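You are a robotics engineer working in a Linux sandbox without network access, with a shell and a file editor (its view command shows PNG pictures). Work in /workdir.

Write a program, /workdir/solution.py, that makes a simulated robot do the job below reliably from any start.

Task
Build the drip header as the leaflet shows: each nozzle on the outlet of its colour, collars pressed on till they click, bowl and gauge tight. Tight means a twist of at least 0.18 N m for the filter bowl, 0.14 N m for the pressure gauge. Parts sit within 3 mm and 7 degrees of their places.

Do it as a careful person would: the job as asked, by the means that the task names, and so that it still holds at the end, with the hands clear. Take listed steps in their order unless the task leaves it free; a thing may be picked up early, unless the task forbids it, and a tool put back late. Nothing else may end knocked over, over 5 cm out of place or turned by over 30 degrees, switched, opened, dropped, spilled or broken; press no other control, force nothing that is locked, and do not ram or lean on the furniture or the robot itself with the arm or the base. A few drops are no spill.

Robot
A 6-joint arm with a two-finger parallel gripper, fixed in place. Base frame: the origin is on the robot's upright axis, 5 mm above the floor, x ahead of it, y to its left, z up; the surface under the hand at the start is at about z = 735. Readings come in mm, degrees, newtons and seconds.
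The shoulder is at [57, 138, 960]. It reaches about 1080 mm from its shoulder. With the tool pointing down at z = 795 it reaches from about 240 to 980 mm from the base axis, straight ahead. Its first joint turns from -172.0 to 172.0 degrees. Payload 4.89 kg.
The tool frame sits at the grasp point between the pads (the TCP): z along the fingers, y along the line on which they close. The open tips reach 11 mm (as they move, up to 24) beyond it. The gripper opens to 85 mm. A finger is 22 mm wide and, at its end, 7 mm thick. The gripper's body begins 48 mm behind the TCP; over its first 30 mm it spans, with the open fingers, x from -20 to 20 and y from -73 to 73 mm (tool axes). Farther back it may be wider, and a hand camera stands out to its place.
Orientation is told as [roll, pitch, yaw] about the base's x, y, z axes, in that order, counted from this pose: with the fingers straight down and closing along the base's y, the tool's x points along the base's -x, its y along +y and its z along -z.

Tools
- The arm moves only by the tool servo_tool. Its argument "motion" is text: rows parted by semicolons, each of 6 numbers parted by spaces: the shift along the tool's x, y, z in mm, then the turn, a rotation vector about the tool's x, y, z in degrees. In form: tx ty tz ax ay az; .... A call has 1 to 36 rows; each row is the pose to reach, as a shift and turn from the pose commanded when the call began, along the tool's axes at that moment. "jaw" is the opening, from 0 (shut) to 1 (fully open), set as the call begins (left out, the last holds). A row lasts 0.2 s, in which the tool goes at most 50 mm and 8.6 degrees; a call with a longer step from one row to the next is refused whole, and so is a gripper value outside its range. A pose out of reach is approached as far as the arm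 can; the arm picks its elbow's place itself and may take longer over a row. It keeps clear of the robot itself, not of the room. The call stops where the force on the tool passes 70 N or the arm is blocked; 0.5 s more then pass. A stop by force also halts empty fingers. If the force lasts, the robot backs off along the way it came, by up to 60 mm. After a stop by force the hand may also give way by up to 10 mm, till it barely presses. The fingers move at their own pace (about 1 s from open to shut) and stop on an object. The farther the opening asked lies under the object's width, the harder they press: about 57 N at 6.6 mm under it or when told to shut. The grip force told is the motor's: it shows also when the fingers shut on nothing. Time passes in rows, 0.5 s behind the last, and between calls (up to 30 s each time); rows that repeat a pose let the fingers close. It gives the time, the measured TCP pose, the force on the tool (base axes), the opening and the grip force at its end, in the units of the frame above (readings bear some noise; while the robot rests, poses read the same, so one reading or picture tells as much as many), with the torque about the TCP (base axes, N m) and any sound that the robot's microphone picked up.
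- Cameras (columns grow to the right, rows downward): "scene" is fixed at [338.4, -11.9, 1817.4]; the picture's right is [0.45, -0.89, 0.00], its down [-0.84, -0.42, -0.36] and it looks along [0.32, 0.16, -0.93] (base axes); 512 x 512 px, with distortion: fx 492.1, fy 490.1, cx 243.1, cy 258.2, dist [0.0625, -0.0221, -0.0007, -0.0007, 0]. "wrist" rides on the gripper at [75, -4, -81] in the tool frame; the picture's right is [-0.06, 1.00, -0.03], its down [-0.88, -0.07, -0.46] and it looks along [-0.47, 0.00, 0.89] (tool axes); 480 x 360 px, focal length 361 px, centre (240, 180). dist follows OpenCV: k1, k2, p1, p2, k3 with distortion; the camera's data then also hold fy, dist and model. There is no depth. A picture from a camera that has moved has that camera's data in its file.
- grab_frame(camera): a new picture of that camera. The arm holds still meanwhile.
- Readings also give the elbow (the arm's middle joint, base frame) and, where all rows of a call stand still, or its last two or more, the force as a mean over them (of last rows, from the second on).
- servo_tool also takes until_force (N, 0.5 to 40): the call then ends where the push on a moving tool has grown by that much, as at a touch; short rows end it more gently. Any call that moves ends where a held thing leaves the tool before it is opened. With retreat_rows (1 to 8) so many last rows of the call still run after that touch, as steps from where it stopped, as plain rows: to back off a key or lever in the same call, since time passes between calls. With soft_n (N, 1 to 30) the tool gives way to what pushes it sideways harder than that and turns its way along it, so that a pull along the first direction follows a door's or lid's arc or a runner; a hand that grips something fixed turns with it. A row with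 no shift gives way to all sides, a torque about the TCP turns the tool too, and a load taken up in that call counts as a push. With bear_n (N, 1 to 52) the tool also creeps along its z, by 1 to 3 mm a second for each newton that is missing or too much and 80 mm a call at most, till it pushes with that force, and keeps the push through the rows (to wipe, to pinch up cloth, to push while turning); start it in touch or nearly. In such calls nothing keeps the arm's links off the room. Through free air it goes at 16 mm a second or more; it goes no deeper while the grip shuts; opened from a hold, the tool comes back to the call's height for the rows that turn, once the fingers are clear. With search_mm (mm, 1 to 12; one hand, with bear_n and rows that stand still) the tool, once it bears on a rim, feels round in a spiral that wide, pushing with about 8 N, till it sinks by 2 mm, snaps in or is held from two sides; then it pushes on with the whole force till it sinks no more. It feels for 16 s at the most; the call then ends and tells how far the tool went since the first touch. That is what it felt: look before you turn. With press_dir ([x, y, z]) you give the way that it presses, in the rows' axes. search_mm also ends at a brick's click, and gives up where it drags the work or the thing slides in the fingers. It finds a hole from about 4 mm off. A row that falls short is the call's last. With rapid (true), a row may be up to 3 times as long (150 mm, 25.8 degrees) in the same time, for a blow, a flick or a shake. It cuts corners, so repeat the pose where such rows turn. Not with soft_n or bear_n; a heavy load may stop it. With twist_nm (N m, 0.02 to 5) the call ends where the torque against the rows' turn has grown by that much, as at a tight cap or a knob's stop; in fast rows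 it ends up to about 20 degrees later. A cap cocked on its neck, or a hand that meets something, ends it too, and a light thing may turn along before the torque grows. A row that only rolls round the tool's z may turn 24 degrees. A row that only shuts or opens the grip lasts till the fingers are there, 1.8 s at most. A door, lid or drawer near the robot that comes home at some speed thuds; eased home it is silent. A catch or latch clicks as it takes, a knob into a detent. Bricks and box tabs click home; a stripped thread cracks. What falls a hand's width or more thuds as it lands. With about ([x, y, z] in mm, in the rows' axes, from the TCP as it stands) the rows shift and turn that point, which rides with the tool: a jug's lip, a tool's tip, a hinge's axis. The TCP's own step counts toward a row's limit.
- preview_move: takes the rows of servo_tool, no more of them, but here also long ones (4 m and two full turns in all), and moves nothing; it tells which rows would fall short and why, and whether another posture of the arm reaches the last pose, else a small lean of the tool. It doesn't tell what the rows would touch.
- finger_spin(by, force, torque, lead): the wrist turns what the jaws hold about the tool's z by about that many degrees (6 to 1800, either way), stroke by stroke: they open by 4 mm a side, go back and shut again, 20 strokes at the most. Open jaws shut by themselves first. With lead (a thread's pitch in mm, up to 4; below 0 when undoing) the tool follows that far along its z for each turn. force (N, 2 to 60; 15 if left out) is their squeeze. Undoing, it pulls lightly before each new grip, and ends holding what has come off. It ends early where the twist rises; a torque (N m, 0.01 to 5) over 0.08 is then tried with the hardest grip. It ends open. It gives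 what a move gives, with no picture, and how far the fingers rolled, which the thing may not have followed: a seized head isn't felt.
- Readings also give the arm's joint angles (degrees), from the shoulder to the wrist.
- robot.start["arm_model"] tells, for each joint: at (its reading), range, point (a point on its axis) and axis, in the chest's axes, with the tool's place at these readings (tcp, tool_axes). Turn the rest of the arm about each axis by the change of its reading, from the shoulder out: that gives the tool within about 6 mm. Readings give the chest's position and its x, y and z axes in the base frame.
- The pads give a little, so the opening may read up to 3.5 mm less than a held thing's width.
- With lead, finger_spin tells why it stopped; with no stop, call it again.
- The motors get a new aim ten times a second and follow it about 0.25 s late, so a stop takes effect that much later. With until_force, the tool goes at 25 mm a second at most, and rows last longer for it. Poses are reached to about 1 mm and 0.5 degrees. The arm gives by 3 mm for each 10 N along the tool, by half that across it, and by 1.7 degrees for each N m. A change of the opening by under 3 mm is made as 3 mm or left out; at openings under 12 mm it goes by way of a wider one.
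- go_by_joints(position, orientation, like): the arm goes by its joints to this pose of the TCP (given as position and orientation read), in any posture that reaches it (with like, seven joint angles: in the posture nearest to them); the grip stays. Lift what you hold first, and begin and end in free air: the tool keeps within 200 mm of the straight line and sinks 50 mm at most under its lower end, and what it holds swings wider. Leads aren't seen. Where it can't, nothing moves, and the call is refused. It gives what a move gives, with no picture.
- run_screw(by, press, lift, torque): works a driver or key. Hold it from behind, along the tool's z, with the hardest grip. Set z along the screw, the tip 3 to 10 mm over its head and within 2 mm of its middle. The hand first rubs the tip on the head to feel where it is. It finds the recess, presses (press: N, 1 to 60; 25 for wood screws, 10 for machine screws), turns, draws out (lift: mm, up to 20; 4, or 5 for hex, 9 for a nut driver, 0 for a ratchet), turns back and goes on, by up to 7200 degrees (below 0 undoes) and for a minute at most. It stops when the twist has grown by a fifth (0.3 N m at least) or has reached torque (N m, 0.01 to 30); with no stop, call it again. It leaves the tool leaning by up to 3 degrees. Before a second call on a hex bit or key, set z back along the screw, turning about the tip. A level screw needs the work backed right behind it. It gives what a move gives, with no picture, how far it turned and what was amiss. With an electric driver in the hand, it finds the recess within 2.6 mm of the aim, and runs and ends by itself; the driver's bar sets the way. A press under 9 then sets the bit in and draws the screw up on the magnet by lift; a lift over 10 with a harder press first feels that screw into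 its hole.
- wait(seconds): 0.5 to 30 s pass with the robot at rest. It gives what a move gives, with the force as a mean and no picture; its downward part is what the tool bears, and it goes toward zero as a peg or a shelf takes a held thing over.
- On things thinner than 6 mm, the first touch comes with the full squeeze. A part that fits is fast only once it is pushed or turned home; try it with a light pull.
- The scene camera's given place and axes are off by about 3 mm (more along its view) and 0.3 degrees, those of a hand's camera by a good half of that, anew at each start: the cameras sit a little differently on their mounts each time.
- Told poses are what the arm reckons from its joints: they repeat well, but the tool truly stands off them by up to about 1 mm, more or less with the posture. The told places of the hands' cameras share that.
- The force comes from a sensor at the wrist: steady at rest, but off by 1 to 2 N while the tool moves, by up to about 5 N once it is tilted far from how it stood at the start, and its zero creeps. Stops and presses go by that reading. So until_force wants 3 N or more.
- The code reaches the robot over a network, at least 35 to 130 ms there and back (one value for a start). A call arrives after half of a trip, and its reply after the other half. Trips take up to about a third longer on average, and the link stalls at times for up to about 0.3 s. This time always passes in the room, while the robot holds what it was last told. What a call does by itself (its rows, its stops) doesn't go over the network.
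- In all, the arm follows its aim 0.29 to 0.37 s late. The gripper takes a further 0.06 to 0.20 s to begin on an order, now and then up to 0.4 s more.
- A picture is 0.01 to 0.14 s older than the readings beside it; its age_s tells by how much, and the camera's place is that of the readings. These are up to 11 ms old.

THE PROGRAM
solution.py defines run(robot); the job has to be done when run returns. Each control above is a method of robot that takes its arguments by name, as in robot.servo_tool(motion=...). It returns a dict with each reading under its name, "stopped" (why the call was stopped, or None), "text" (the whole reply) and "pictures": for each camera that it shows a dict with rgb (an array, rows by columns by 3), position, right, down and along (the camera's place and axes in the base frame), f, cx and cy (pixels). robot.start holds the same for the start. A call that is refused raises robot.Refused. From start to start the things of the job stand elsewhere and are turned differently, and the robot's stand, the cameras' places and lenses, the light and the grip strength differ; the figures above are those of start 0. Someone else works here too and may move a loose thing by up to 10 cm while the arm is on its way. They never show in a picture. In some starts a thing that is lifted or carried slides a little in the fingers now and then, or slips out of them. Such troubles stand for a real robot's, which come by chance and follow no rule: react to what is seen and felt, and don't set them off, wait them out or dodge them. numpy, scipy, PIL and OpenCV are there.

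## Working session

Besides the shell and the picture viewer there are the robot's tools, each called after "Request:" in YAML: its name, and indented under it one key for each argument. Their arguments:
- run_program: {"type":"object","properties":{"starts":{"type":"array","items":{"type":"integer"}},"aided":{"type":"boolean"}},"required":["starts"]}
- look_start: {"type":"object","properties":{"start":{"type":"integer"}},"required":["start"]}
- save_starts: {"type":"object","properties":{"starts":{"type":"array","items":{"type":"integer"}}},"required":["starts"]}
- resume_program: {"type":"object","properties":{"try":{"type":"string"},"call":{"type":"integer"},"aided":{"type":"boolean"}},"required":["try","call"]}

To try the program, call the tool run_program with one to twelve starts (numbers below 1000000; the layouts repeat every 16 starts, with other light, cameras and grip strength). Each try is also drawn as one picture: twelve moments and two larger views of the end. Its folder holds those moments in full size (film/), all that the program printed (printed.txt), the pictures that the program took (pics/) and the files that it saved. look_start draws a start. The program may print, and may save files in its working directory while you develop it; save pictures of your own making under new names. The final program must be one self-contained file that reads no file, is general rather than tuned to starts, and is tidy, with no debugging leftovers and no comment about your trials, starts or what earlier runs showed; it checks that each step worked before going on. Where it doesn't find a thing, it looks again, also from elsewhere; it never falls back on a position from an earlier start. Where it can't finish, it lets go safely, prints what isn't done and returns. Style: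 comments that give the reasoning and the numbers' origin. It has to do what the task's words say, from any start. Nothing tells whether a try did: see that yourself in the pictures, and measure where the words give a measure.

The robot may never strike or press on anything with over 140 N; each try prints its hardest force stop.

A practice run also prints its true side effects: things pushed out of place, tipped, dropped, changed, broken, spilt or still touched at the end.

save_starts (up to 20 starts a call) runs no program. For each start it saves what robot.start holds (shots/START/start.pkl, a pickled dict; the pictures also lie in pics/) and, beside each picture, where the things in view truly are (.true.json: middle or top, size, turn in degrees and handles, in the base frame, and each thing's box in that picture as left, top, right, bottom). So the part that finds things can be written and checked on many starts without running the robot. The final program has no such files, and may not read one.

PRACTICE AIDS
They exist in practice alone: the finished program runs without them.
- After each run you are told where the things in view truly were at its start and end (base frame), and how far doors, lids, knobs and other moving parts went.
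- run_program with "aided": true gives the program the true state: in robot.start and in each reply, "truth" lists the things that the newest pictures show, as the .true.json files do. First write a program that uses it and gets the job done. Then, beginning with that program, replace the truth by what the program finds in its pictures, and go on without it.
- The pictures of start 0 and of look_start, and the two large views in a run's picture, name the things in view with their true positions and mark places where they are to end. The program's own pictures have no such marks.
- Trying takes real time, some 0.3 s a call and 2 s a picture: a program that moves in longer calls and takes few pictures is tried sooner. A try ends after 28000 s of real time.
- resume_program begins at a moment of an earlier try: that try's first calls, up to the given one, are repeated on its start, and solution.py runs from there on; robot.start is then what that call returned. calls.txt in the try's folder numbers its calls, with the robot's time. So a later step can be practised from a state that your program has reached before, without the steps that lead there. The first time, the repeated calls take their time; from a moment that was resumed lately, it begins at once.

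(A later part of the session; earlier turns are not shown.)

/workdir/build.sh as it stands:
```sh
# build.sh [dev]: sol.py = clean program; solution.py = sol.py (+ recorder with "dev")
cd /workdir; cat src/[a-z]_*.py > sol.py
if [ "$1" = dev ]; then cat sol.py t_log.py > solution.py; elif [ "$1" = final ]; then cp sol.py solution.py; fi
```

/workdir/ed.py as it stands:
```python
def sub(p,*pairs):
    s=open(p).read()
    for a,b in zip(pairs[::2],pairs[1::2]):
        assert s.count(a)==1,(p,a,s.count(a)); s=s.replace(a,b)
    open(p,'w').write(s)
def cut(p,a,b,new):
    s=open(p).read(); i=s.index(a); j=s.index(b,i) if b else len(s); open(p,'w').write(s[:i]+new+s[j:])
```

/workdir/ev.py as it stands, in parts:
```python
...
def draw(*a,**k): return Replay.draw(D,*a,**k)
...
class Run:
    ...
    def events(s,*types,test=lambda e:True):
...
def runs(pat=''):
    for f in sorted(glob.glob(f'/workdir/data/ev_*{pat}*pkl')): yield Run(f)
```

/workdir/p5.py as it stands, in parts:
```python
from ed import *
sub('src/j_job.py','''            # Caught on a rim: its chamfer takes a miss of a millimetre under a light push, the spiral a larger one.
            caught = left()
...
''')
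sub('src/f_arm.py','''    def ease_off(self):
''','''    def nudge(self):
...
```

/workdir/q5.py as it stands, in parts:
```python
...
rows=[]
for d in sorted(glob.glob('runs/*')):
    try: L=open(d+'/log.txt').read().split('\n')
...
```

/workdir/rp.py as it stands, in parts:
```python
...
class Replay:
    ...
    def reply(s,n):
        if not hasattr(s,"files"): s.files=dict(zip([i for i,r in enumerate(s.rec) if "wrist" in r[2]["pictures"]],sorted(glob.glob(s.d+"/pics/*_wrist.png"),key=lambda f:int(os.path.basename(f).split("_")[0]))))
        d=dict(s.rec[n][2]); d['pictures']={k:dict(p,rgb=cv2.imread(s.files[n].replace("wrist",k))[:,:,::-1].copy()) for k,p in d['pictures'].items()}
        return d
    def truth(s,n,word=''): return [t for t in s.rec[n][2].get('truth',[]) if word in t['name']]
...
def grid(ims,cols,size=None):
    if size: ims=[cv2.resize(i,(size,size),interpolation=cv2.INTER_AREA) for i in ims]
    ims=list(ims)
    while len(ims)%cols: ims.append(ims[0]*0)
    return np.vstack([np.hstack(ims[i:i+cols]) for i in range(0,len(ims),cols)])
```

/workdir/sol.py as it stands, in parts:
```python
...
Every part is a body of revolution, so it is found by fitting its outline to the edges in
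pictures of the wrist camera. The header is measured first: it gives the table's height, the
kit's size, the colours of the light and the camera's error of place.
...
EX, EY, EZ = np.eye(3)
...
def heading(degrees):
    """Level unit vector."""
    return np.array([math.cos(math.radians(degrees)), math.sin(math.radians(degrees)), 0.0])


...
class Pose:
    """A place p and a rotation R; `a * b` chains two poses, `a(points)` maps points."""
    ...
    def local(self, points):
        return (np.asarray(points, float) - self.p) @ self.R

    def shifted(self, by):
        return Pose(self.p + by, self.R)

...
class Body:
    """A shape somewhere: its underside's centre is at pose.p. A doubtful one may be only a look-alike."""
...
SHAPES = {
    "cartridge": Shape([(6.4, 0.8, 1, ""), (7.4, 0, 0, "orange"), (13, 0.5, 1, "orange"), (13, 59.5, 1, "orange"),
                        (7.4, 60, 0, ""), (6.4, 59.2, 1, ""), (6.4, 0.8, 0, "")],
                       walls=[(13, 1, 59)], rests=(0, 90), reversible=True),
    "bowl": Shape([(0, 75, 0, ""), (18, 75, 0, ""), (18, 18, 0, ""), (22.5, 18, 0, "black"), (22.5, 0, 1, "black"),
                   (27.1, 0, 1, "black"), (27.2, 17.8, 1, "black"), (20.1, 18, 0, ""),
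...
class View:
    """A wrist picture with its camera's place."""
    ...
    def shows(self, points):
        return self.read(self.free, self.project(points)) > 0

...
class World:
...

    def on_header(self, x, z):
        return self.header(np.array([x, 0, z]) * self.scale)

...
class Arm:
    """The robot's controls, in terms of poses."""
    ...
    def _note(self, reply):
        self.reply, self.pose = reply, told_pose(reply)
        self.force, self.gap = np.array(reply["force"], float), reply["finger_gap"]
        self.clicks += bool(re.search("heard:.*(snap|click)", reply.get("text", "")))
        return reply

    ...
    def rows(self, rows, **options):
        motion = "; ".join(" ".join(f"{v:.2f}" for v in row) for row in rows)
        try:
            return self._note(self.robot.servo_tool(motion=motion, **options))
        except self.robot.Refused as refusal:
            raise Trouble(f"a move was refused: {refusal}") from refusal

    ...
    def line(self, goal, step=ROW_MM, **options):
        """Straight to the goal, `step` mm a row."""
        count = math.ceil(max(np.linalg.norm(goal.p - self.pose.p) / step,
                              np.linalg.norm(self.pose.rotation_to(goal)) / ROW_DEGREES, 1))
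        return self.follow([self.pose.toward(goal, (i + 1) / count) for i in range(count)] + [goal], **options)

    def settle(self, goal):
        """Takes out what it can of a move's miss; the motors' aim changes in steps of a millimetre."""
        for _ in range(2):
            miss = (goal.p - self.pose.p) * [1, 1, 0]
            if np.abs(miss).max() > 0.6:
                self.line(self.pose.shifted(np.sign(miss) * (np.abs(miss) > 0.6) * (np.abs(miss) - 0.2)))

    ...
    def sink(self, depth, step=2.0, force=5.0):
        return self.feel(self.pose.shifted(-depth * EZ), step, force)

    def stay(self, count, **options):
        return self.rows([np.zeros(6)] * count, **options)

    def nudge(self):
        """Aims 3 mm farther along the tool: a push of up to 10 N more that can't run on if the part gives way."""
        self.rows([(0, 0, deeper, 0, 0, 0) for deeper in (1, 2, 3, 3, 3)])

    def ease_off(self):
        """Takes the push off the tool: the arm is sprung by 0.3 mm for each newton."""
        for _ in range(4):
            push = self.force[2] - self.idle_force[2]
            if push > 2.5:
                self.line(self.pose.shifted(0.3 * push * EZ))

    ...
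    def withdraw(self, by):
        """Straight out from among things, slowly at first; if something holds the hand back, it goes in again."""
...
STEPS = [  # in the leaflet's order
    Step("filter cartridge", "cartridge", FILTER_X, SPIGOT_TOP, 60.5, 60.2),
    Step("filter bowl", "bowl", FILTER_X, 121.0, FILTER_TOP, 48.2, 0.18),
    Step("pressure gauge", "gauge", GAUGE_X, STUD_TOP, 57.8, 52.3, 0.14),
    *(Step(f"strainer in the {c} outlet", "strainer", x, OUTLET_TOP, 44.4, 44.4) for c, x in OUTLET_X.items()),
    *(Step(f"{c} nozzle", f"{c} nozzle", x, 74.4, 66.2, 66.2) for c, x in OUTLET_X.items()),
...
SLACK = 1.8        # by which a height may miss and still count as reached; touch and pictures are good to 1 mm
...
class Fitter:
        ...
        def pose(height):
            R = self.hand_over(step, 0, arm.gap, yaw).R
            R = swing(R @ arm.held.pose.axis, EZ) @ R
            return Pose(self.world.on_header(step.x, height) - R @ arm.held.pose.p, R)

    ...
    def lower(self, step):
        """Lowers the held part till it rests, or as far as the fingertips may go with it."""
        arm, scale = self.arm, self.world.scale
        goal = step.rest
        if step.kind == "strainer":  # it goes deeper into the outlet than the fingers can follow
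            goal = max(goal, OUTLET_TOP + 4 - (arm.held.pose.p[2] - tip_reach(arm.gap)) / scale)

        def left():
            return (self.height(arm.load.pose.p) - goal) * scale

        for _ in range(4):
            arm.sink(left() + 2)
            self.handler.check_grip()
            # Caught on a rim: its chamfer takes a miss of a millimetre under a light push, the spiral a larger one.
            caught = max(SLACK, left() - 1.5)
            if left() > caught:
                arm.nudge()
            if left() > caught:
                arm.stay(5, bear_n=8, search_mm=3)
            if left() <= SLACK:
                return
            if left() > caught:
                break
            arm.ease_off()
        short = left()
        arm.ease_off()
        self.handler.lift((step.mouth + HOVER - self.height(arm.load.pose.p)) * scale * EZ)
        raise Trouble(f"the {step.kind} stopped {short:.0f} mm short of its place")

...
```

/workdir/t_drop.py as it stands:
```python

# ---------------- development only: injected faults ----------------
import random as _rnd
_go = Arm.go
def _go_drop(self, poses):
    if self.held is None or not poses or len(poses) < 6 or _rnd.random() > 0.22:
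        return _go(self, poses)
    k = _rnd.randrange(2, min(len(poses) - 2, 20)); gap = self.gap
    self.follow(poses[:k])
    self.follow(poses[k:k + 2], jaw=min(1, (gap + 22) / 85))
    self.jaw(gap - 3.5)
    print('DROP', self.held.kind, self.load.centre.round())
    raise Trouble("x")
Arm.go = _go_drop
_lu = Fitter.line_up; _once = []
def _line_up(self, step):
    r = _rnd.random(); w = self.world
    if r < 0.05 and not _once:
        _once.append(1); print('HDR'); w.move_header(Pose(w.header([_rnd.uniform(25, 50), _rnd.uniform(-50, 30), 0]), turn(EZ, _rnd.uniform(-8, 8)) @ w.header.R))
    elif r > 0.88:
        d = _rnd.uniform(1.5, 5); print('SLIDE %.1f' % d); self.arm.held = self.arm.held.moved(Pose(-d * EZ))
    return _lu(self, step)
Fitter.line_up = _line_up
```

```bash
cd /workdir && python - <<'E'
from ed import *
sub('src/f_arm.py','''    def ease_off(self):
''','''    def wiggle(self):
        """Feels round in a spiral, under the push that the tool has, till it sinks; it can't run on then either."""
        z = self.pose.p[2]
        spiral = [np.zeros(3)] + [(1 + i / 6) * heading(55 * i) for i in range(19)]  # out to 4 mm
        for shift in np.diff(spiral, axis=0):
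            if self.rows([(*shift, 0, 0, 0)])["stopped"] or self.pose.p[2] < z - 1.5:
                return

    def ease_off(self):
''')
sub('src/j_job.py','''            if left() > caught:
                arm.stay(5, bear_n=8, search_mm=3)
''','''            if left() > caught and step.kind == "strainer":  # search_mm would run the fingertips into the outlet
                arm.wiggle()
            elif left() > caught:
                arm.stay(5, bear_n=8, search_mm=3)
''')
E
sh build.sh; cat sol.py > solution.py && cat >> solution.py <<'E'

def run(robot):
    np.set_printoptions(precision=1, suppress=True)
    arm = Arm(robot); top = arm.pose.shifted([-0.1, -1.0, 0])
    def left(): return arm.pose.p[2] - top.p[2] + 23
    for r, a in [(1.5, 0), (1.5, 120), (1.5, 240), (2.2, 60), (2.2, 180), (2.2, 300), (3, 20), (3, 150), (3, 270)]:
        goal = top.shifted(r * heading(a)); arm.line(goal); arm.settle(goal); arm.idle_force = arm.force
        off = arm.pose.p - top.p; t = arm.reply['time']; w = 0
        for i in range(4):
            arm.sink(left() + 2)
            caught = max(SLACK, left() - 1.5)
            if left() > caught: arm.nudge()
            if left() > caught: arm.wiggle(); w += 1
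            if left() <= SLACK or left() > caught: break
            arm.ease_off()
        print(off, 'rounds', i + 1, 'wiggles', w, 'left %.1f' % left(), arm.pose.p - top.p, arm.force, round(arm.reply['time'] - t))
        arm.ease_off()
        try: arm.withdraw((top.p[2] - arm.pose.p[2]) * EZ)
        except Trouble: return print('held', arm.reply['stopped'])
E
```

```text
(no output)
```

Request:
resume_program:
  try: "026_start215"
  call: 423

```text
start 215: the program ran to its end; ended at 949 s after 109 calls; force stops 0; side effects: pb strainer2 is still touched; picture: runs/029_start215/film.png
truly, at the start (base frame, mm): filter cartridge middle [283.0, 338.0, 744.0], turned -46.0 degrees; mesh strainer middle [371.0, 602.0, 746.0], turned -175.0 degrees; red drip nozzle middle [583.0, 47.0, 755.0], turned 72.0 degrees; mesh strainer middle [449.0, 478.0, 755.0], turned 12.0 degrees; yellow drip nozzle middle [699.0, -77.0, 755.0], turned -132.0 degrees; mesh strainer middle [370.0, 406.0, 755.0], turned 116.0 degrees; blue drip nozzle middle [762.0, 97.0, 763.0], turned -61.0 degrees; mesh strainer middle [461.0, 405.0, 755.0], turned 109.0 degrees; green drip nozzle middle [911.0, 23.0, 763.0], turned -136.0 degrees; filter bowl middle [403.0, 536.0, 764.0], turned -51.0 degrees; pressure gauge middle [399.0, 434.0, 754.0], turned 46.0 degrees; locking collar middle [697.0, 264.0, 753.0], turned -91.0 degrees; locking collar middle [850.0, 61.0, 753.0], turned 8.0 degrees; locking collar middle [960.0, 75.0, 748.0], turned 10.0 degrees; locking collar middle [855.0, 145.0, 753.0], turned -8.0 degrees; drip header pipe middle [538.0, 244.0, 780.0], turned -42.0 degrees
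truly, at the end (base frame, mm): filter cartridge middle [440.0, 335.0, 824.0], turned 23.0 degrees; mesh strainer middle [371.0, 602.0, 746.0], turned -175.0 degrees; red drip nozzle middle [583.0, 47.0, 755.0], turned 72.0 degrees; mesh strainer middle [450.0, 479.0, 755.0], turned 11.0 degrees; yellow drip nozzle middle [699.0, -77.0, 755.0], turned -132.0 degrees; mesh strainer middle [532.0, 250.0, 829.0], turned 174.0 degrees; blue drip nozzle middle [763.0, 97.0, 763.0], turned -61.0 degrees; green drip nozzle middle [912.0, 23.0, 763.0], turned -136.0 degrees; filter bowl middle [440.0, 335.0, 822.0], turned 38.0 degrees; pressure gauge middle [489.0, 290.0, 803.0], turned 35.0 degrees; locking collar middle [698.0, 264.0, 753.0], turned -91.0 degrees; locking collar middle [850.0, 61.0, 753.0], turned 8.0 degrees; locking collar middle [961.0, 76.0, 748.0], turned 11.0 degrees; locking collar middle [856.0, 145.0, 753.0], turned -8.0 degrees; drip header pipe middle [540.0, 244.0, 780.0], turned -42.0 degrees; drip header board middle [573.0, 277.0, 737.0], turned -42.0 degrees
[ 1.9 -0.2 -0.2] rounds 3 wiggles 1 left -1.1 [  0.1  -0.7 -24.1] [0.2 4.7 2.2] 18
[-1.   0.9  0.3] rounds 2 wiggles 1 left -1.9 [  0.5  -0.1 -24.9] [0.  0.7 0.7] 7
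[-0.4 -1.   0.6] rounds 2 wiggles 0 left -1.2 [  0.   -0.6 -24.2] [1.4 4.2 1.6] 6
[ 1.1  1.7 -0.1] rounds 2 wiggles 1 left -1.7 [  0.9   0.4 -24.7] [-3.6  1.3  3.1] 13
[-2.2  0.4  0. ] rounds 2 wiggles 1 left -0.2 [  0.3  -0.7 -23.2] [2.6 1.4 2.1] 13
[ 1.  -1.7  0.1] rounds 2 wiggles 1 left 0.3 [  0.3  -0.8 -22.7] [0.1 1.9 0.4] 7
[2.7 0.9 0.1] rounds 2 wiggles 1 left 0.8 [  1.5  -0.7 -22.2] [-0.1  1.5  0.4] 14
[-2.5  1.2  0.7] rounds 2 wiggles 1 left -0.5 [  0.9  -0.3 -23.5] [2.2 0.7 3.3] 20
[-0.1 -3.3  0.6] rounds 2 wiggles 1 left 0.3 [  0.3  -0.9 -22.7] [1.8 4.1 3.2] 12
```

```bash
cd /workdir && sed -i 's/_rnd.random() > 0.22/_rnd.random() > 0.1/' t_drop.py && sh build.sh dev && cp sol.py data/sol_030.py && cat t_drop.py >> solution.py; rm -rf runs/027_* runs/028_* runs/029_*; df -h /workdir | tail -1
```

```text
/dev/vda        252G  5.4G   76G   7% /
```

Request:
run_program:
  starts: [20,89,107,120,122,129,131,133]
  aided: true

```text
start 20: the program ran to its end; ended at 2543 s after 1392 calls; force stops 0; side effects: none; picture: runs/030_start20/film.png
truly, at the start (base frame, mm): filter cartridge middle [320.0, 364.0, 745.0], turned -42.0 degrees; mesh strainer middle [357.0, 600.0, 756.0], turned -68.0 degrees; red drip nozzle middle [716.0, 60.0, 756.0], turned 123.0 degrees; mesh strainer middle [290.0, 531.0, 756.0], turned -7.0 degrees; yellow drip nozzle middle [682.0, 20.0, 756.0], turned 47.0 degrees; mesh strainer middle [422.0, 419.0, 756.0], turned 149.0 degrees; blue drip nozzle middle [896.0, 81.0, 765.0], turned -158.0 degrees; mesh strainer middle [617.0, 344.0, 756.0], turned -4.0 degrees; green drip nozzle middle [1004.0, 142.0, 765.0], turned 11.0 degrees; filter bowl middle [316.0, 482.0, 766.0], turned 131.0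 degrees; pressure gauge middle [483.0, 546.0, 749.0], turned 149.0 degrees; locking collar middle [810.0, 288.0, 753.0], turned 174.0 degrees; locking collar middle [947.0, 113.0, 753.0], turned 10.0 degrees; locking collar middle [918.0, 251.0, 748.0], turned -68.0 degrees; locking collar middle [992.0, 25.0, 748.0], turned -144.0 degrees; jar sealer head middle [-114.0, 601.0, 1004.0], slid to 0.2 (shut 0.0, open 33.0)
truly, at the end (base frame, mm): filter cartridge middle [487.0, 358.0, 834.0], turned -3.0 degrees; red drip nozzle middle [602.0, 279.0, 834.0], turned -62.0 degrees; yellow drip nozzle middle [651.0, 245.0, 834.0], turned -177.0 degrees; blue drip nozzle middle [700.0, 211.0, 834.0], turned -156.0 degrees; green drip nozzle middle [749.0, 177.0, 834.0], turned 136.0 degrees; filter bowl middle [486.0, 358.0, 832.0], turned 29.0 degrees; pressure gauge middle [548.0, 315.0, 809.0], turned -127.0 degrees; locking collar middle [651.0, 245.0, 813.0], turned -76.0 degrees; locking collar middle [602.0, 278.0, 813.0], turned 146.0 degrees; locking collar middle [749.0, 177.0, 813.0], turned -168.0 degrees; locking collar middle [700.0, 211.0, 813.0], turned 26.0 degrees; drip header pipe middle [611.0, 272.0, 784.0], turned -35.0 degrees; drip header board middle [639.0, 308.0, 736.0], turned -34.0 degrees
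truly, parts that move: jar sealer head slides from 0 (shut) to 33 (open) mm: 0.2 at the start, 0.2 to 0.2 on the way, 0.2 at the end
833 collar on the red outlet: the header is not where it was seen
858 collar on the red outlet: the yellow nozzle is not to be seen in its place
875 yellow nozzle: the blue nozzle is not to be seen in its place
1389 Tightened: bowl 0.48 N m, gauge 0.30 N m. Clicks heard: 4.
1392 The header is built.
1392 real 2339 cpu 177

start 89: the program ran to its end; ended at 2146 s after 1090 calls; force stops 0; side effects: none; picture: runs/030_start89/film.png
truly, at the start (base frame, mm): filter cartridge middle [156.0, 545.0, 761.0], turned -27.0 degrees; mesh strainer middle [478.0, 513.0, 746.0], turned 136.0 degrees; red drip nozzle middle [642.0, -64.0, 755.0], turned -146.0 degrees; mesh strainer middle [241.0, 555.0, 746.0], turned 118.0 degrees; yellow drip nozzle middle [741.0, 27.0, 764.0], turned 115.0 degrees; mesh strainer middle [257.0, 456.0, 755.0], turned -39.0 degrees; blue drip nozzle middle [851.0, -118.0, 755.0], turned -127.0 degrees; mesh strainer middle [341.0, 453.0, 755.0], turned 41.0 degrees; green drip nozzle middle [573.0, 38.0, 755.0], turned -137.0 degrees; filter bowl middle [322.0, 597.0, 760.0], turned 128.0 degrees; pressure gauge middle [574.0, 319.0, 755.0], turned 122.0 degrees; locking collar middle [754.0, 227.0, 748.0], turned 144.0 degrees; locking collar middle [772.0, 144.0, 753.0], turned -105.0 degrees; locking collar middle [785.0, 1.0, 753.0], turned 140.0 degrees; locking collar middle [820.0, 130.0, 753.0], turned 152.0 degrees; drip header pipe middle [540.0, 225.0, 781.0], turned -46.0 degrees
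truly, at the end (base frame, mm): filter cartridge middle [444.0, 326.0, 827.0], turned 27.0 degrees; red drip nozzle middle [534.0, 233.0, 827.0], turned -34.0 degrees; yellow drip nozzle middle [573.0, 193.0, 827.0], turned -111.0 degrees; blue drip nozzle middle [611.0, 154.0, 827.0], turned 17.0 degrees; green drip nozzle middle [650.0, 115.0, 827.0], turned 30.0 degrees; filter bowl middle [444.0, 326.0, 825.0], turned -87.0 degrees; pressure gauge middle [492.0, 276.0, 805.0], turned 111.0 degrees; locking collar middle [611.0, 154.0, 808.0], turned -122.0 degrees; locking collar middle [650.0, 115.0, 808.0], turned 122.0 degrees; locking collar middle [535.0, 233.0, 808.0], turned -85.0 degrees; locking collar middle [573.0, 194.0, 808.0], turned -85.0 degrees; drip header pipe middle [542.0, 225.0, 781.0], turned -46.0 degrees; drip header board middle [577.0, 255.0, 736.0], turned -46.0 degrees
697 collar on the red outlet: the header is not where it was seen
1087 Tightened: bowl 0.53 N m, gauge 0.52 N m. Clicks heard: 4.
1090 The header is built.
1090 real 1951 cpu 130

start 107: the program ran to its end; ended at 2420 s after 1205 calls; force stops 0; side effects: none; picture: runs/030_start107/film.png
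truly, at the start (base frame, mm): filter cartridge middle [811.0, -207.0, 775.0], turned -106.0 degrees; mesh strainer middle [560.0, 474.0, 759.0], turned 120.0 degrees; red drip nozzle middle [722.0, -186.0, 760.0], turned -15.0 degrees; mesh strainer middle [515.0, 545.0, 759.0], turned -21.0 degrees; yellow drip nozzle middle [866.0, -121.0, 769.0], turned 142.0 degrees; mesh strainer middle [608.0, 502.0, 743.0], turned -44.0 degrees; blue drip nozzle middle [518.0, 441.0, 769.0], turned -51.0 degrees; mesh strainer middle [574.0, 364.0, 759.0], turned -171.0 degrees; green drip nozzle middle [689.0, -90.0, 760.0], turned -52.0 degrees; filter bowl middle [411.0, 518.0, 764.0], turned -100.0 degrees; pressure gauge middle [639.0, 293.0, 758.0], turned -168.0 degrees; locking collar middle [790.0, 88.0, 756.0], turned -29.0 degrees; locking collar middle [927.0, -44.0, 756.0], turned 38.0 degrees; locking collar middle [985.0, -162.0, 756.0], turned -83.0 degrees; locking collar middle [850.0, -270.0, 753.0], turned 139.0 degrees; drip header pipe middle [645.0, 132.0, 789.0], turned -57.0 degrees
truly, at the end (base frame, mm): filter cartridge middle [564.0, 264.0, 840.0], turned 17.0 degrees; red drip nozzle middle [642.0, 142.0, 840.0], turned 127.0 degrees; yellow drip nozzle middle [676.0, 90.0, 840.0], turned -86.0 degrees; blue drip nozzle middle [709.0, 38.0, 840.0], turned 32.0 degrees; green drip nozzle middle [742.0, -14.0, 840.0], turned 111.0 degrees; filter bowl middle [564.0, 264.0, 838.0], turned -29.0 degrees; pressure gauge middle [605.0, 199.0, 815.0], turned -175.0 degrees; locking collar middle [642.0, 142.0, 819.0], turned 112.0 degrees; locking collar middle [708.0, 38.0, 819.0], turned 165.0 degrees; locking collar middle [742.0, -14.0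, 819.0], turned 46.0 degrees; locking collar middle [675.0, 90.0, 819.0], turned -9.0 degrees; drip header pipe middle [648.0, 132.0, 789.0], turned -57.0 degrees; drip header board middle [689.0, 155.0, 739.0], turned -57.0 degrees
77 filter cartridge: the header is not where it was seen
385 pressure gauge: the gauge has left the fingers
672 strainer in the green outlet: the fingers closed to 14.4 mm, not on a part 17.7 mm wide
917 green nozzle: the arm was stopped on its way: stopped in row 3: the held thing left the tool; the commanded pose is now the measured one
1202 Tightened: bowl 0.52 N m, gauge 0.49 N m. Clicks heard: 4.
1205 The header is built.
1205 real 2272 cpu 153

start 120: the program ran to its end; ended at 2051 s after 1144 calls; force stops 0; side effects: none; picture: runs/030_start120/film.png
truly, at the start (base frame, mm): filter cartridge middle [655.0, 164.0, 782.0], turned 78.0 degrees; mesh strainer middle [363.0, 645.0, 767.0], turned -89.0 degrees; mesh strainer middle [348.0, 724.0, 752.0], turned 145.0 degrees; yellow drip nozzle middle [438.0, 479.0, 776.0], turned -55.0 degrees; mesh strainer middle [232.0, 494.0, 752.0], turned 137.0 degrees; blue drip nozzle middle [897.0, 86.0, 754.0], turned 46.0 degrees; mesh strainer middle [166.0, 659.0, 767.0], turned -167.0 degrees; green drip nozzle middle [690.0, 105.0, 776.0], turned 148.0 degrees; filter bowl middle [273.0, 611.0, 777.0], turned -135.0 degrees; pressure gauge middle [366.0, 579.0, 767.0], turned -11.0 degrees; locking collar middle [646.0, 340.0, 765.0], turned -78.0 degrees; locking collar middle [773.0, 138.0, 765.0], turned -128.0 degrees; locking collar middle [775.0, 34.0, 761.0], turned -112.0 degrees; locking collar middle [710.0, 299.0, 762.0], turned 117.0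 degrees; drip header pipe middle [443.0, 362.0, 794.0], turned -48.0 degrees
truly, at the end (base frame, mm): filter cartridge middle [351.0, 471.0, 841.0], turned -171.0 degrees; mesh strainer middle [512.0, 288.0, 810.0], turned -38.0 degrees; red drip nozzle middle [438.0, 371.0, 841.0], turned 37.0 degrees; mesh strainer middle [475.0, 329.0, 810.0], turned -89.0 degrees; yellow drip nozzle middle [383.0, 360.0, 763.0], turned 127.0 degrees; mesh strainer middle [549.0, 246.0, 810.0], turned -130.0 degrees; blue drip nozzle middle [897.0, 86.0, 754.0], turned 46.0 degrees; green drip nozzle middle [691.0, 105.0, 776.0], turned 148.0 degrees; filter bowl middle [351.0, 470.0, 839.0], turned -98.0 degrees; pressure gauge middle [397.0, 418.0, 818.0], turned -84.0 degrees; locking collar middle [647.0, 339.0, 765.0], turned -78.0 degrees; locking collar middle [774.0, 137.0, 765.0], turned -128.0 degrees; locking collar middle [711.0, 300.0, 761.0], turned 118.0 degrees; drip header pipe middle [445.0, 363.0, 794.0], turned -49.0 degrees; drip header board middle [483.0, 392.0, 748.0], turned -48.0 degrees
452 strainer in the blue outlet: the header is not where it was seen
1036 yellow nozzle: no loose yellow nozzle is to be seen
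1057 yellow nozzle: no loose yellow nozzle is to be seen
1078 yellow nozzle: no loose yellow nozzle is to be seen
1099 yellow nozzle: no loose yellow nozzle is to be seen
1120 yellow nozzle: no loose yellow nozzle is to be seen
1141 yellow nozzle: no loose yellow nozzle is to be seen
1144 Stopped: gave up after 8 attempts
1144 Not done: yellow nozzle, blue nozzle, green nozzle, collar on the red outlet, collar on the yellow outlet, collar on the blue outlet, collar on the green outlet
1144 real 1908 cpu 195

start 122: the program ran to its end; ended at 2139 s after 1144 calls; force stops 0; side effects: none; picture: runs/030_start122/film.png
truly, at the start (base frame, mm): filter cartridge middle [835.0, -4.0, 776.0], turned -62.0 degrees; mesh strainer middle [495.0, 412.0, 761.0], turned 123.0 degrees; red drip nozzle middle [470.0, 335.0, 770.0], turned -92.0 degrees; mesh strainer middle [435.0, 382.0, 761.0], turned 44.0 degrees; yellow drip nozzle middle [692.0, -188.0, 761.0], turned 147.0 degrees; mesh strainer middle [590.0, 456.0, 746.0], turned -49.0 degrees; blue drip nozzle middle [898.0, -76.0, 770.0], turned 13.0 degrees; mesh strainer middle [501.0, 508.0, 761.0], turned 169.0 degrees; green drip nozzle middle [831.0, -152.0, 770.0], turned 145.0 degrees; filter bowl middle [483.0, 459.0, 785.0], turned 66.0 degrees; pressure gauge middle [317.0, 440.0, 752.0], turned -161.0 degrees; locking collar middle [714.0, 181.0, 759.0], turned 154.0 degrees; locking collar middle [949.0, -220.0, 750.0], turned 120.0 degrees; locking collar middle [928.0, 0.0, 759.0], turned -171.0 degrees; locking collar middle [1002.0, -38.0, 755.0], turned 93.0 degrees
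truly, at the end (base frame, mm): filter cartridge middle [556.0, 234.0, 834.0], turned 69.0 degrees; red drip nozzle middle [641.0, 135.0, 834.0], turned 103.0 degrees; yellow drip nozzle middle [677.0, 94.0, 834.0], turned -61.0 degrees; blue drip nozzle middle [713.0, 53.0, 834.0], turned 162.0 degrees; green drip nozzle middle [748.0, 12.0, 834.0], turned -74.0 degrees; filter bowl middle [556.0, 234.0, 832.0], turned -33.0 degrees; pressure gauge middle [601.0, 182.0, 811.0], turned -166.0 degrees; locking collar middle [641.0, 136.0, 815.0], turned -67.0 degrees; locking collar middle [713.0, 53.0, 815.0], turned -118.0 degrees; locking collar middle [677.0, 95.0, 815.0], turned -38.0 degrees; drip header pipe middle [648.0, 128.0, 788.0], turned -49.0 degrees; drip header board middle [686.0, 156.0, 743.0], turned -49.0 degrees
428 strainer in the yellow outlet: the strainer is not where it was seen
943 collar on the green outlet: the header was not found again
976 collar on the green outlet: the header was not found again
1009 collar on the green outlet: the header was not found again
1042 collar on the green outlet: the header was not found again
1075 collar on the green outlet: the header was not found again
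1108 collar on the green outlet: the header was not found again
1141 collar on the green outlet: the header was not found again
1144 Stopped: gave up after 8 attempts
1144 Not done: collar on the green outlet
1144 real 1972 cpu 122

start 129: the program ran to its end; ended at 2583 s after 1314 calls; force stops 0; side effects: none; picture: runs/030_start129/film.png
truly, at the start (base frame, mm): filter cartridge middle [384.0, 586.0, 779.0], turned -93.0 degrees; mesh strainer middle [280.0, 453.0, 772.0], turned -175.0 degrees; red drip nozzle middle [502.0, -181.0, 773.0], turned -53.0 degrees; mesh strainer middle [487.0, 417.0, 772.0], turned -46.0 degrees; yellow drip nozzle middle [576.0, -130.0, 759.0], turned -54.0 degrees; mesh strainer middle [382.0, 440.0, 772.0], turned -132.0 degrees; blue drip nozzle middle [793.0, -222.0, 773.0], turned -119.0 degrees; mesh strainer middle [269.0, 528.0, 764.0], turned 46.0 degrees; green drip nozzle middle [721.0, -66.0, 781.0], turned -4.0 degrees; filter bowl middle [390.0, 524.0, 797.0], turned -99.0 degrees; pressure gauge middle [463.0, 456.0, 772.0], turned -34.0 degrees; locking collar middle [752.0, 157.0, 761.0], turned 128.0 degrees; locking collar middle [813.0, -108.0, 770.0], turned -115.0 degrees; locking collar middle [656.0, 86.0, 770.0], turned -63.0 degrees; locking collar middle [904.0, -143.0, 761.0], turned 79.0 degrees; drip header pipe middle [523.0, 154.0, 799.0], turned -56.0 degrees
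truly, at the end (base frame, mm): filter cartridge middle [446.0, 275.0, 846.0], turned -29.0 degrees; red drip nozzle middle [519.0, 164.0, 846.0], turned -97.0 degrees; yellow drip nozzle middle [550.0, 117.0, 846.0], turned 160.0 degrees; blue drip nozzle middle [581.0, 71.0, 846.0], turned 74.0 degrees; green drip nozzle middle [613.0, 23.0, 846.0], turned 128.0 degrees; filter bowl middle [446.0, 275.0, 844.0], turned -176.0 degrees; pressure gauge middle [485.0, 216.0, 823.0], turned 22.0 degrees; locking collar middle [612.0, 24.0, 827.0], turned -116.0 degrees; locking collar middle [550.0, 117.0, 827.0], turned -78.0 degrees; locking collar middle [519.0, 164.0, 827.0], turned 170.0 degrees; locking collar middle [581.0, 71.0, 827.0], turned -149.0 degrees; drip header pipe middle [525.0, 155.0, 799.0], turned -57.0 degrees; drip header board middle [568.0, 179.0, 753.0], turned -56.0 degrees
966 yellow nozzle: the header is not where it was seen
1311 Tightened: bowl 0.45 N m, gauge 0.47 N m. Clicks heard: 4.
1314 The header is built.
1314 real 2194 cpu 143

start 131: the program ran to its end; ended at 2859 s after 1491 calls; force stops 0; side effects: none; picture: runs/030_start131/film.png
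truly, at the start (base frame, mm): filter cartridge middle [252.0, 550.0, 787.0], turned -12.0 degrees; mesh strainer middle [137.0, 640.0, 773.0], turned -57.0 degrees; red drip nozzle middle [592.0, 232.0, 773.0], turned 120.0 degrees; mesh strainer middle [166.0, 666.0, 773.0], turned -1.0 degrees; yellow drip nozzle middle [765.0, 222.0, 782.0], turned 60.0 degrees; mesh strainer middle [333.0, 706.0, 773.0], turned -90.0 degrees; blue drip nozzle middle [977.0, 382.0, 759.0], turned 129.0 degrees; mesh strainer middle [334.0, 583.0, 773.0], turned 38.0 degrees; green drip nozzle middle [685.0, 214.0, 759.0], turned -30.0 degrees; filter bowl middle [255.0, 632.0, 782.0], turned 135.0 degrees; pressure gauge middle [364.0, 679.0, 772.0], turned -101.0 degrees; locking collar middle [691.0, 429.0, 771.0], turned 41.0 degrees; locking collar middle [909.0, 218.0, 766.0], turned -9.0 degrees; locking collar middle [800.0, 400.0, 771.0], turned 131.0 degrees; locking collar middle [876.0, 364.0, 771.0], turned -73.0 degrees
truly, at the end (base frame, mm): filter cartridge middle [382.0, 506.0, 845.0], turned 67.0 degrees; red drip nozzle middle [492.0, 437.0, 845.0], turned -111.0 degrees; yellow drip nozzle middle [539.0, 408.0, 845.0], turned -172.0 degrees; blue drip nozzle middle [586.0, 379.0, 845.0], turned -115.0 degrees; green drip nozzle middle [632.0, 350.0, 845.0], turned -41.0 degrees; filter bowl middle [382.0, 506.0, 843.0], turned 4.0 degrees; pressure gauge middle [441.0, 469.0, 823.0], turned -167.0 degrees; locking collar middle [632.0, 350.0, 826.0], turned -129.0 degrees; locking collar middle [492.0, 437.0, 826.0], turned 159.0 degrees; locking collar middle [539.0, 408.0, 826.0], turned -77.0 degrees; locking collar middle [586.0, 379.0, 826.0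], turned 55.0 degrees; drip header pipe middle [501.0, 432.0, 799.0], turned -32.0 degrees; drip header board middle [529.0, 471.0, 754.0], turned -32.0 degrees
1401 collar on the green outlet: the collar stopped 12 mm short of its place
1488 Tightened: bowl 0.32 N m, gauge 0.46 N m. Clicks heard: 4.
1491 The header is built.
1491 real 2651 cpu 201

start 133: the program ran to its end; ended at 635 s after 363 calls; force stops 0; side effects: pb cartridge on the floor; picture: runs/030_start133/film.png
truly, at the start (base frame, mm): filter cartridge middle [329.0, 466.0, 774.0], turned 119.0 degrees; mesh strainer middle [292.0, 559.0, 759.0], turned 24.0 degrees; red drip nozzle middle [603.0, 51.0, 759.0], turned 128.0 degrees; mesh strainer middle [248.0, 563.0, 750.0], turned 109.0 degrees; yellow drip nozzle middle [644.0, 82.0, 759.0], turned -59.0 degrees; mesh strainer middle [417.0, 651.0, 750.0], turned -135.0 degrees; blue drip nozzle middle [817.0, 87.0, 768.0], turned -59.0 degrees; mesh strainer middle [366.0, 400.0, 750.0], turned 138.0 degrees; green drip nozzle middle [860.0, -47.0, 768.0], turned 119.0 degrees; filter bowl middle [461.0, 618.0, 765.0], turned 54.0 degrees; pressure gauge middle [504.0, 483.0, 758.0], turned 111.0 degrees; locking collar middle [792.0, 207.0, 756.0], turned 163.0 degrees; locking collar middle [980.0, 71.0, 756.0], turned 166.0 degrees; locking collar middle [905.0, 142.0, 756.0], turned -11.0 degrees; locking collar middle [917.0, 12.0, 756.0], turned 134.0 degrees; drip header pipe middle [590.0, 273.0, 788.0], turned -43.0 degrees
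truly, at the end (base frame, mm): filter cartridge middle [445.0, 53.0, 8.0], turned 159.0 degrees; mesh strainer middle [292.0, 559.0, 759.0], turned 24.0 degrees; red drip nozzle middle [603.0, 51.0, 759.0], turned 128.0 degrees; mesh strainer middle [248.0, 563.0, 750.0], turned 109.0 degrees; yellow drip nozzle middle [644.0, 82.0, 759.0], turned -59.0 degrees; mesh strainer middle [417.0, 651.0, 750.0], turned -135.0 degrees; blue drip nozzle middle [817.0, 87.0, 768.0], turned -59.0 degrees; mesh strainer middle [366.0, 400.0, 750.0], turned 138.0 degrees; green drip nozzle middle [860.0, -47.0, 768.0], turned 119.0 degrees; filter bowl middle [461.0, 618.0, 765.0], turned 55.0 degrees; pressure gauge middle [504.0, 483.0, 758.0], turned 111.0 degrees; locking collar middle [792.0, 207.0, 756.0], turned 163.0 degrees; locking collar middle [980.0, 71.0, 756.0], turned 166.0 degrees; locking collar middle [905.0, 142.0, 756.0], turned -11.0 degrees; locking collar middle [917.0, 12.0, 756.0], turned 134.0 degrees; drip header pipe middle [590.0, 273.0, 788.0], turned -43.0 degrees
truly, parts that move: jar sealer head slides from 0 (shut) to 38 (open) mm: 0.3 at the start, 0.3 to 0.3 on the way, 0.3 at the end
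335 filter cartridge: no loose cartridge is to be seen
340 filter cartridge: no loose cartridge is to be seen
345 filter cartridge: no loose cartridge is to be seen
350 filter cartridge: no loose cartridge is to be seen
355 filter cartridge: no loose cartridge is to be seen
360 filter cartridge: no loose cartridge is to be seen
363 Stopped: gave up after 8 attempts
363 Not done: filter cartridge, filter bowl, pressure gauge, strainer in the red outlet, strainer in the yellow outlet, strainer in the blue outlet, strainer in the green outlet, red nozzle, yellow nozzle, blue nozzle, green nozzle, collar on the red outlet, collar on the yellow outlet, collar on the blue outlet, collar on the green outlet
363 real 713 cpu 232
```

```bash
cd /workdir && sh build.sh final
sed -i "s#glob.glob('runs/\*')#glob.glob('runs/030*')#" q5.py; python q5.py; grep -B5 -A1 "^## DROP" runs/030_start133/log.txt | cut -c1-150; grep "^## " runs/030_start122/log.txt | tail -14 | head -4; grep -B1 "^## DROP" runs/030_start120/log.txt | tail -2 | cut -c1-120; (timeout 500 python ds.py runs/030_start120 & timeout 500 python ds.py runs/030_start122; wait) 2>&1 | tail -3; ls data/ev_030*
```

```text
72 build/put_on/fetch/pick/lift/withdraw {'until_force': 6} t 124.7 [328.9, 464.8, 847.3] F [0.2, -0.5, -0.5] Tz -0.01 gap 27.2 18.2 
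73 build/put_on/_line_up/line_up/carry_beside/_go_drop  t 128.9 [342.0, 374.7, 887.4] F [0.2, 0.0, 0.7] Tz 0.0 gap 27.2 18.2 
74 build/put_on/_line_up/line_up/carry_beside/_go_drop  t 130.2 [384.9, 334.4, 887.2] F [0.4, -0.3, 0.4] Tz 0.0 gap 27.2 18.2 
75 build/put_on/_line_up/line_up/carry_beside/_go_drop {'jaw': 0.58} t 131.3 [412.9, 307.8, 887.1] F [-0.1, 0.0, 0.5] Tz 0.0 gap 49.2 0.1  heard: thud
76 build/put_on/_line_up/line_up/carry_beside/_go_drop/jaw/stay {'jaw': 0.28} t 132.7 [413.2, 307.9, 887.0] F [-0.1, 0.2, 0.4] Tz -0.01 gap 23.2 0.1 
## DROP cartridge [413. 308. 858.]
## filter cartridge: x
--
97 build/put_on/fetch/pick/lift/withdraw {'until_force': 6} t 176.3 [389.0, 329.8, 839.3] F [0.4, 0.3, -0.3] Tz 0.0 gap 27.2 17.7 
## SLIDE 4.6
98 build/put_on/_line_up/line_up/carry_beside/_go_drop  t 179.3 [389.0, 330.0, 882.0] F [0.6, 0.0, 0.1] Tz 0.0 gap 27.2 17.9 
99 build/put_on/_line_up/line_up/carry_beside/_go_drop {'jaw': 0.58} t 180.4 [389.9, 329.7, 883.0] F [0.4, -0.3, 0.1] Tz -0.01 gap 49.2 0.1  heard: th
100 build/put_on/_line_up/line_up/carry_beside/_go_drop/jaw/stay {'jaw': 0.28} t 181.7 [389.9, 329.7, 883.0] F [0.3, -0.2, 0.1] Tz 0.0 gap 23.2 0.0 
## DROP cartridge [390. 329. 858.]
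## filter cartridge: x
## SLIDE 2.0
## HDR
## DROP collar [680. -76. 886.]
## collar on the green outlet: x
775 build/put_on/_line_up/line_up/carry_beside/_go_drop/jaw/stay {'jaw': 0.17} t 1531.9 [375.7, 299.0, 852.7] F [-0.2, 0
## DROP yellow nozzle [376. 299. 838.]
DIVERGED at 452
DIVERGED at 455
data/ev_030_start120.pkl
data/ev_030_start122.pklTraceback (most recent call last):
  File "/workdir/q5.py", line 11, in <module>
    bz=[t for r in rec for t in r[2].get('truth',[]) if 'board' in t['name']][0]['centre'][2]+4
       ~~~~~~~~~~~~~~~~~~~~~~~~~~~~~~~~~~~~~~~~~~~~~~~~~~~~~~~~~~~~~~~~~~~~~~^^^
IndexError: list index out of range
```

View /workdir/runs/030_start133/pics/000_scene.png

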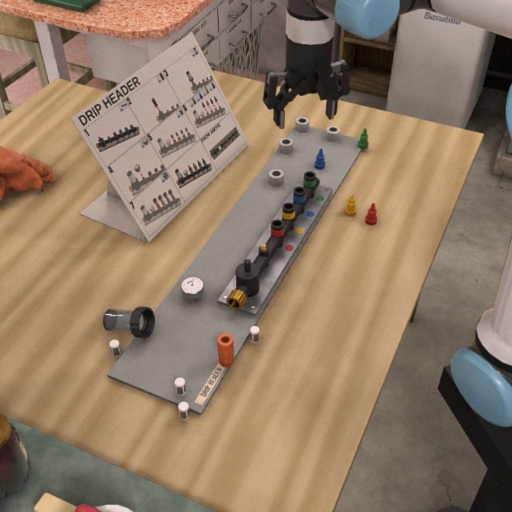

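```bash
cd /workdir && cat > late.py <<'E'
"""late(run,nfit) -> (view(n), world, Replay): views of any call, with calibration from data/ev_RUN.pkl and the first nfit steps fitted"""
from ev import *
def late(run,nfit):
    r=next(runs(run)); R=Replay('runs/'+run); w=list(r.events('on_header'))[-1].world
    w.fitted=[m.Body(m.SHAPES[s.kind],m.Pose(w.on_header(s.x,s.seat)),w.scale) for s in m.STEPS[:nfit]]
    def view(n):
        d=R.reply(n); v=m.View(d['pictures']['wrist'],r.mount,R.rec[n-1][2]['finger_gap'],m.Pose(*r.d['corr']),r.pal); v.n=n; return v
    return view,w,R
E
grep PIC runs/030_start120/log.txt | awk '$1>775 && $1<850{printf "%s:%s ",$1,substr($3,length($3)-25,12)}'; echo; grep PIC runs/030_start122/log.txt | awk '$1>895 && $1<944{printf "%s:%s ",$1,substr($3,length($3)-21,12)}'; echo
cat > q6.py <<'E'
from late import *
view,w,R=late('030_start120',8)
p=np.array([383.,360,763]); print(w.header.local(p)/w.scale,w.scale)
ns=[n for n in range(776,1036) if R.rec[n][0]=='grab_frame']; ims=[]
print({(tuple(t['centre']),t['tilt']) for n in ns for t in R.truth(n,'yellow')})
for n in ns:
    v=view(n)
    if v.shows(p[None])[0] and len(ims)<6: ims.append(draw(v,[],3,(),(p,60))); print(n,end=' ')
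view,w,R=late('030_start122',14)
ns=[n for n in range(905,944) if R.rec[n][0]=='grab_frame']
ims+=[draw(view(n),[],1) for n in ns[-12:-6]]; print(ns[-12:-6])
cv2.imwrite('v/a.png',grid(ims,6,260))
E
python q6.py
```

```text
779:nspect/two_l 781:nspect/two_l 783:nspect/two_l 785:nspect/two_l 787:header/two_l 789:header/two_l 791:header/two_l 793:header/two_l 795:header/two_l 797:header/two_l 799:header/two_l 801:header/two_l 803:header/two_l 805:header/two_l 807:rch_table/_s 809:rch_table/_s 811:rch_table/_s 813:rch_table/_s 815:rch_table/_s 817:rch_table/_s 819:rch_table/_s 821:rch_table/_s 823:rch_table/_s 825:rch_table/_s 827:rch_table/_s 829:rch_table/_s 831:rch_table/_s 833:rch_table/_s 835:rch_table/_s 837:rch_table/_s 839:rch_table/_s 841:rch_table/_s 843:rch_table/_s 845:rch_table/_s 847:rch_table/_s 849:rch_table/_s 
898:put_on/fetch 909:ct/two_looks 911:ct/two_looks 913:er/two_looks 915:er/two_looks 917:_spot_header 919:er/two_looks 921:er/two_looks 923:_spot_header 925:_spot_header 927:er/two_looks 929:er/two_looks 931:_spot_header 933:_spot_header 935:_spot_header 937:_spot_header 939:_spot_header 941:er/two_looks 943:er/two_looks 
[-39.39 -50.48  10.87] 0.9732011261571031
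{((383.0, 360.0, 763.0), 69)}
779 781 783 785 787 789 [921, 923, 925, 927, 929, 931]
```

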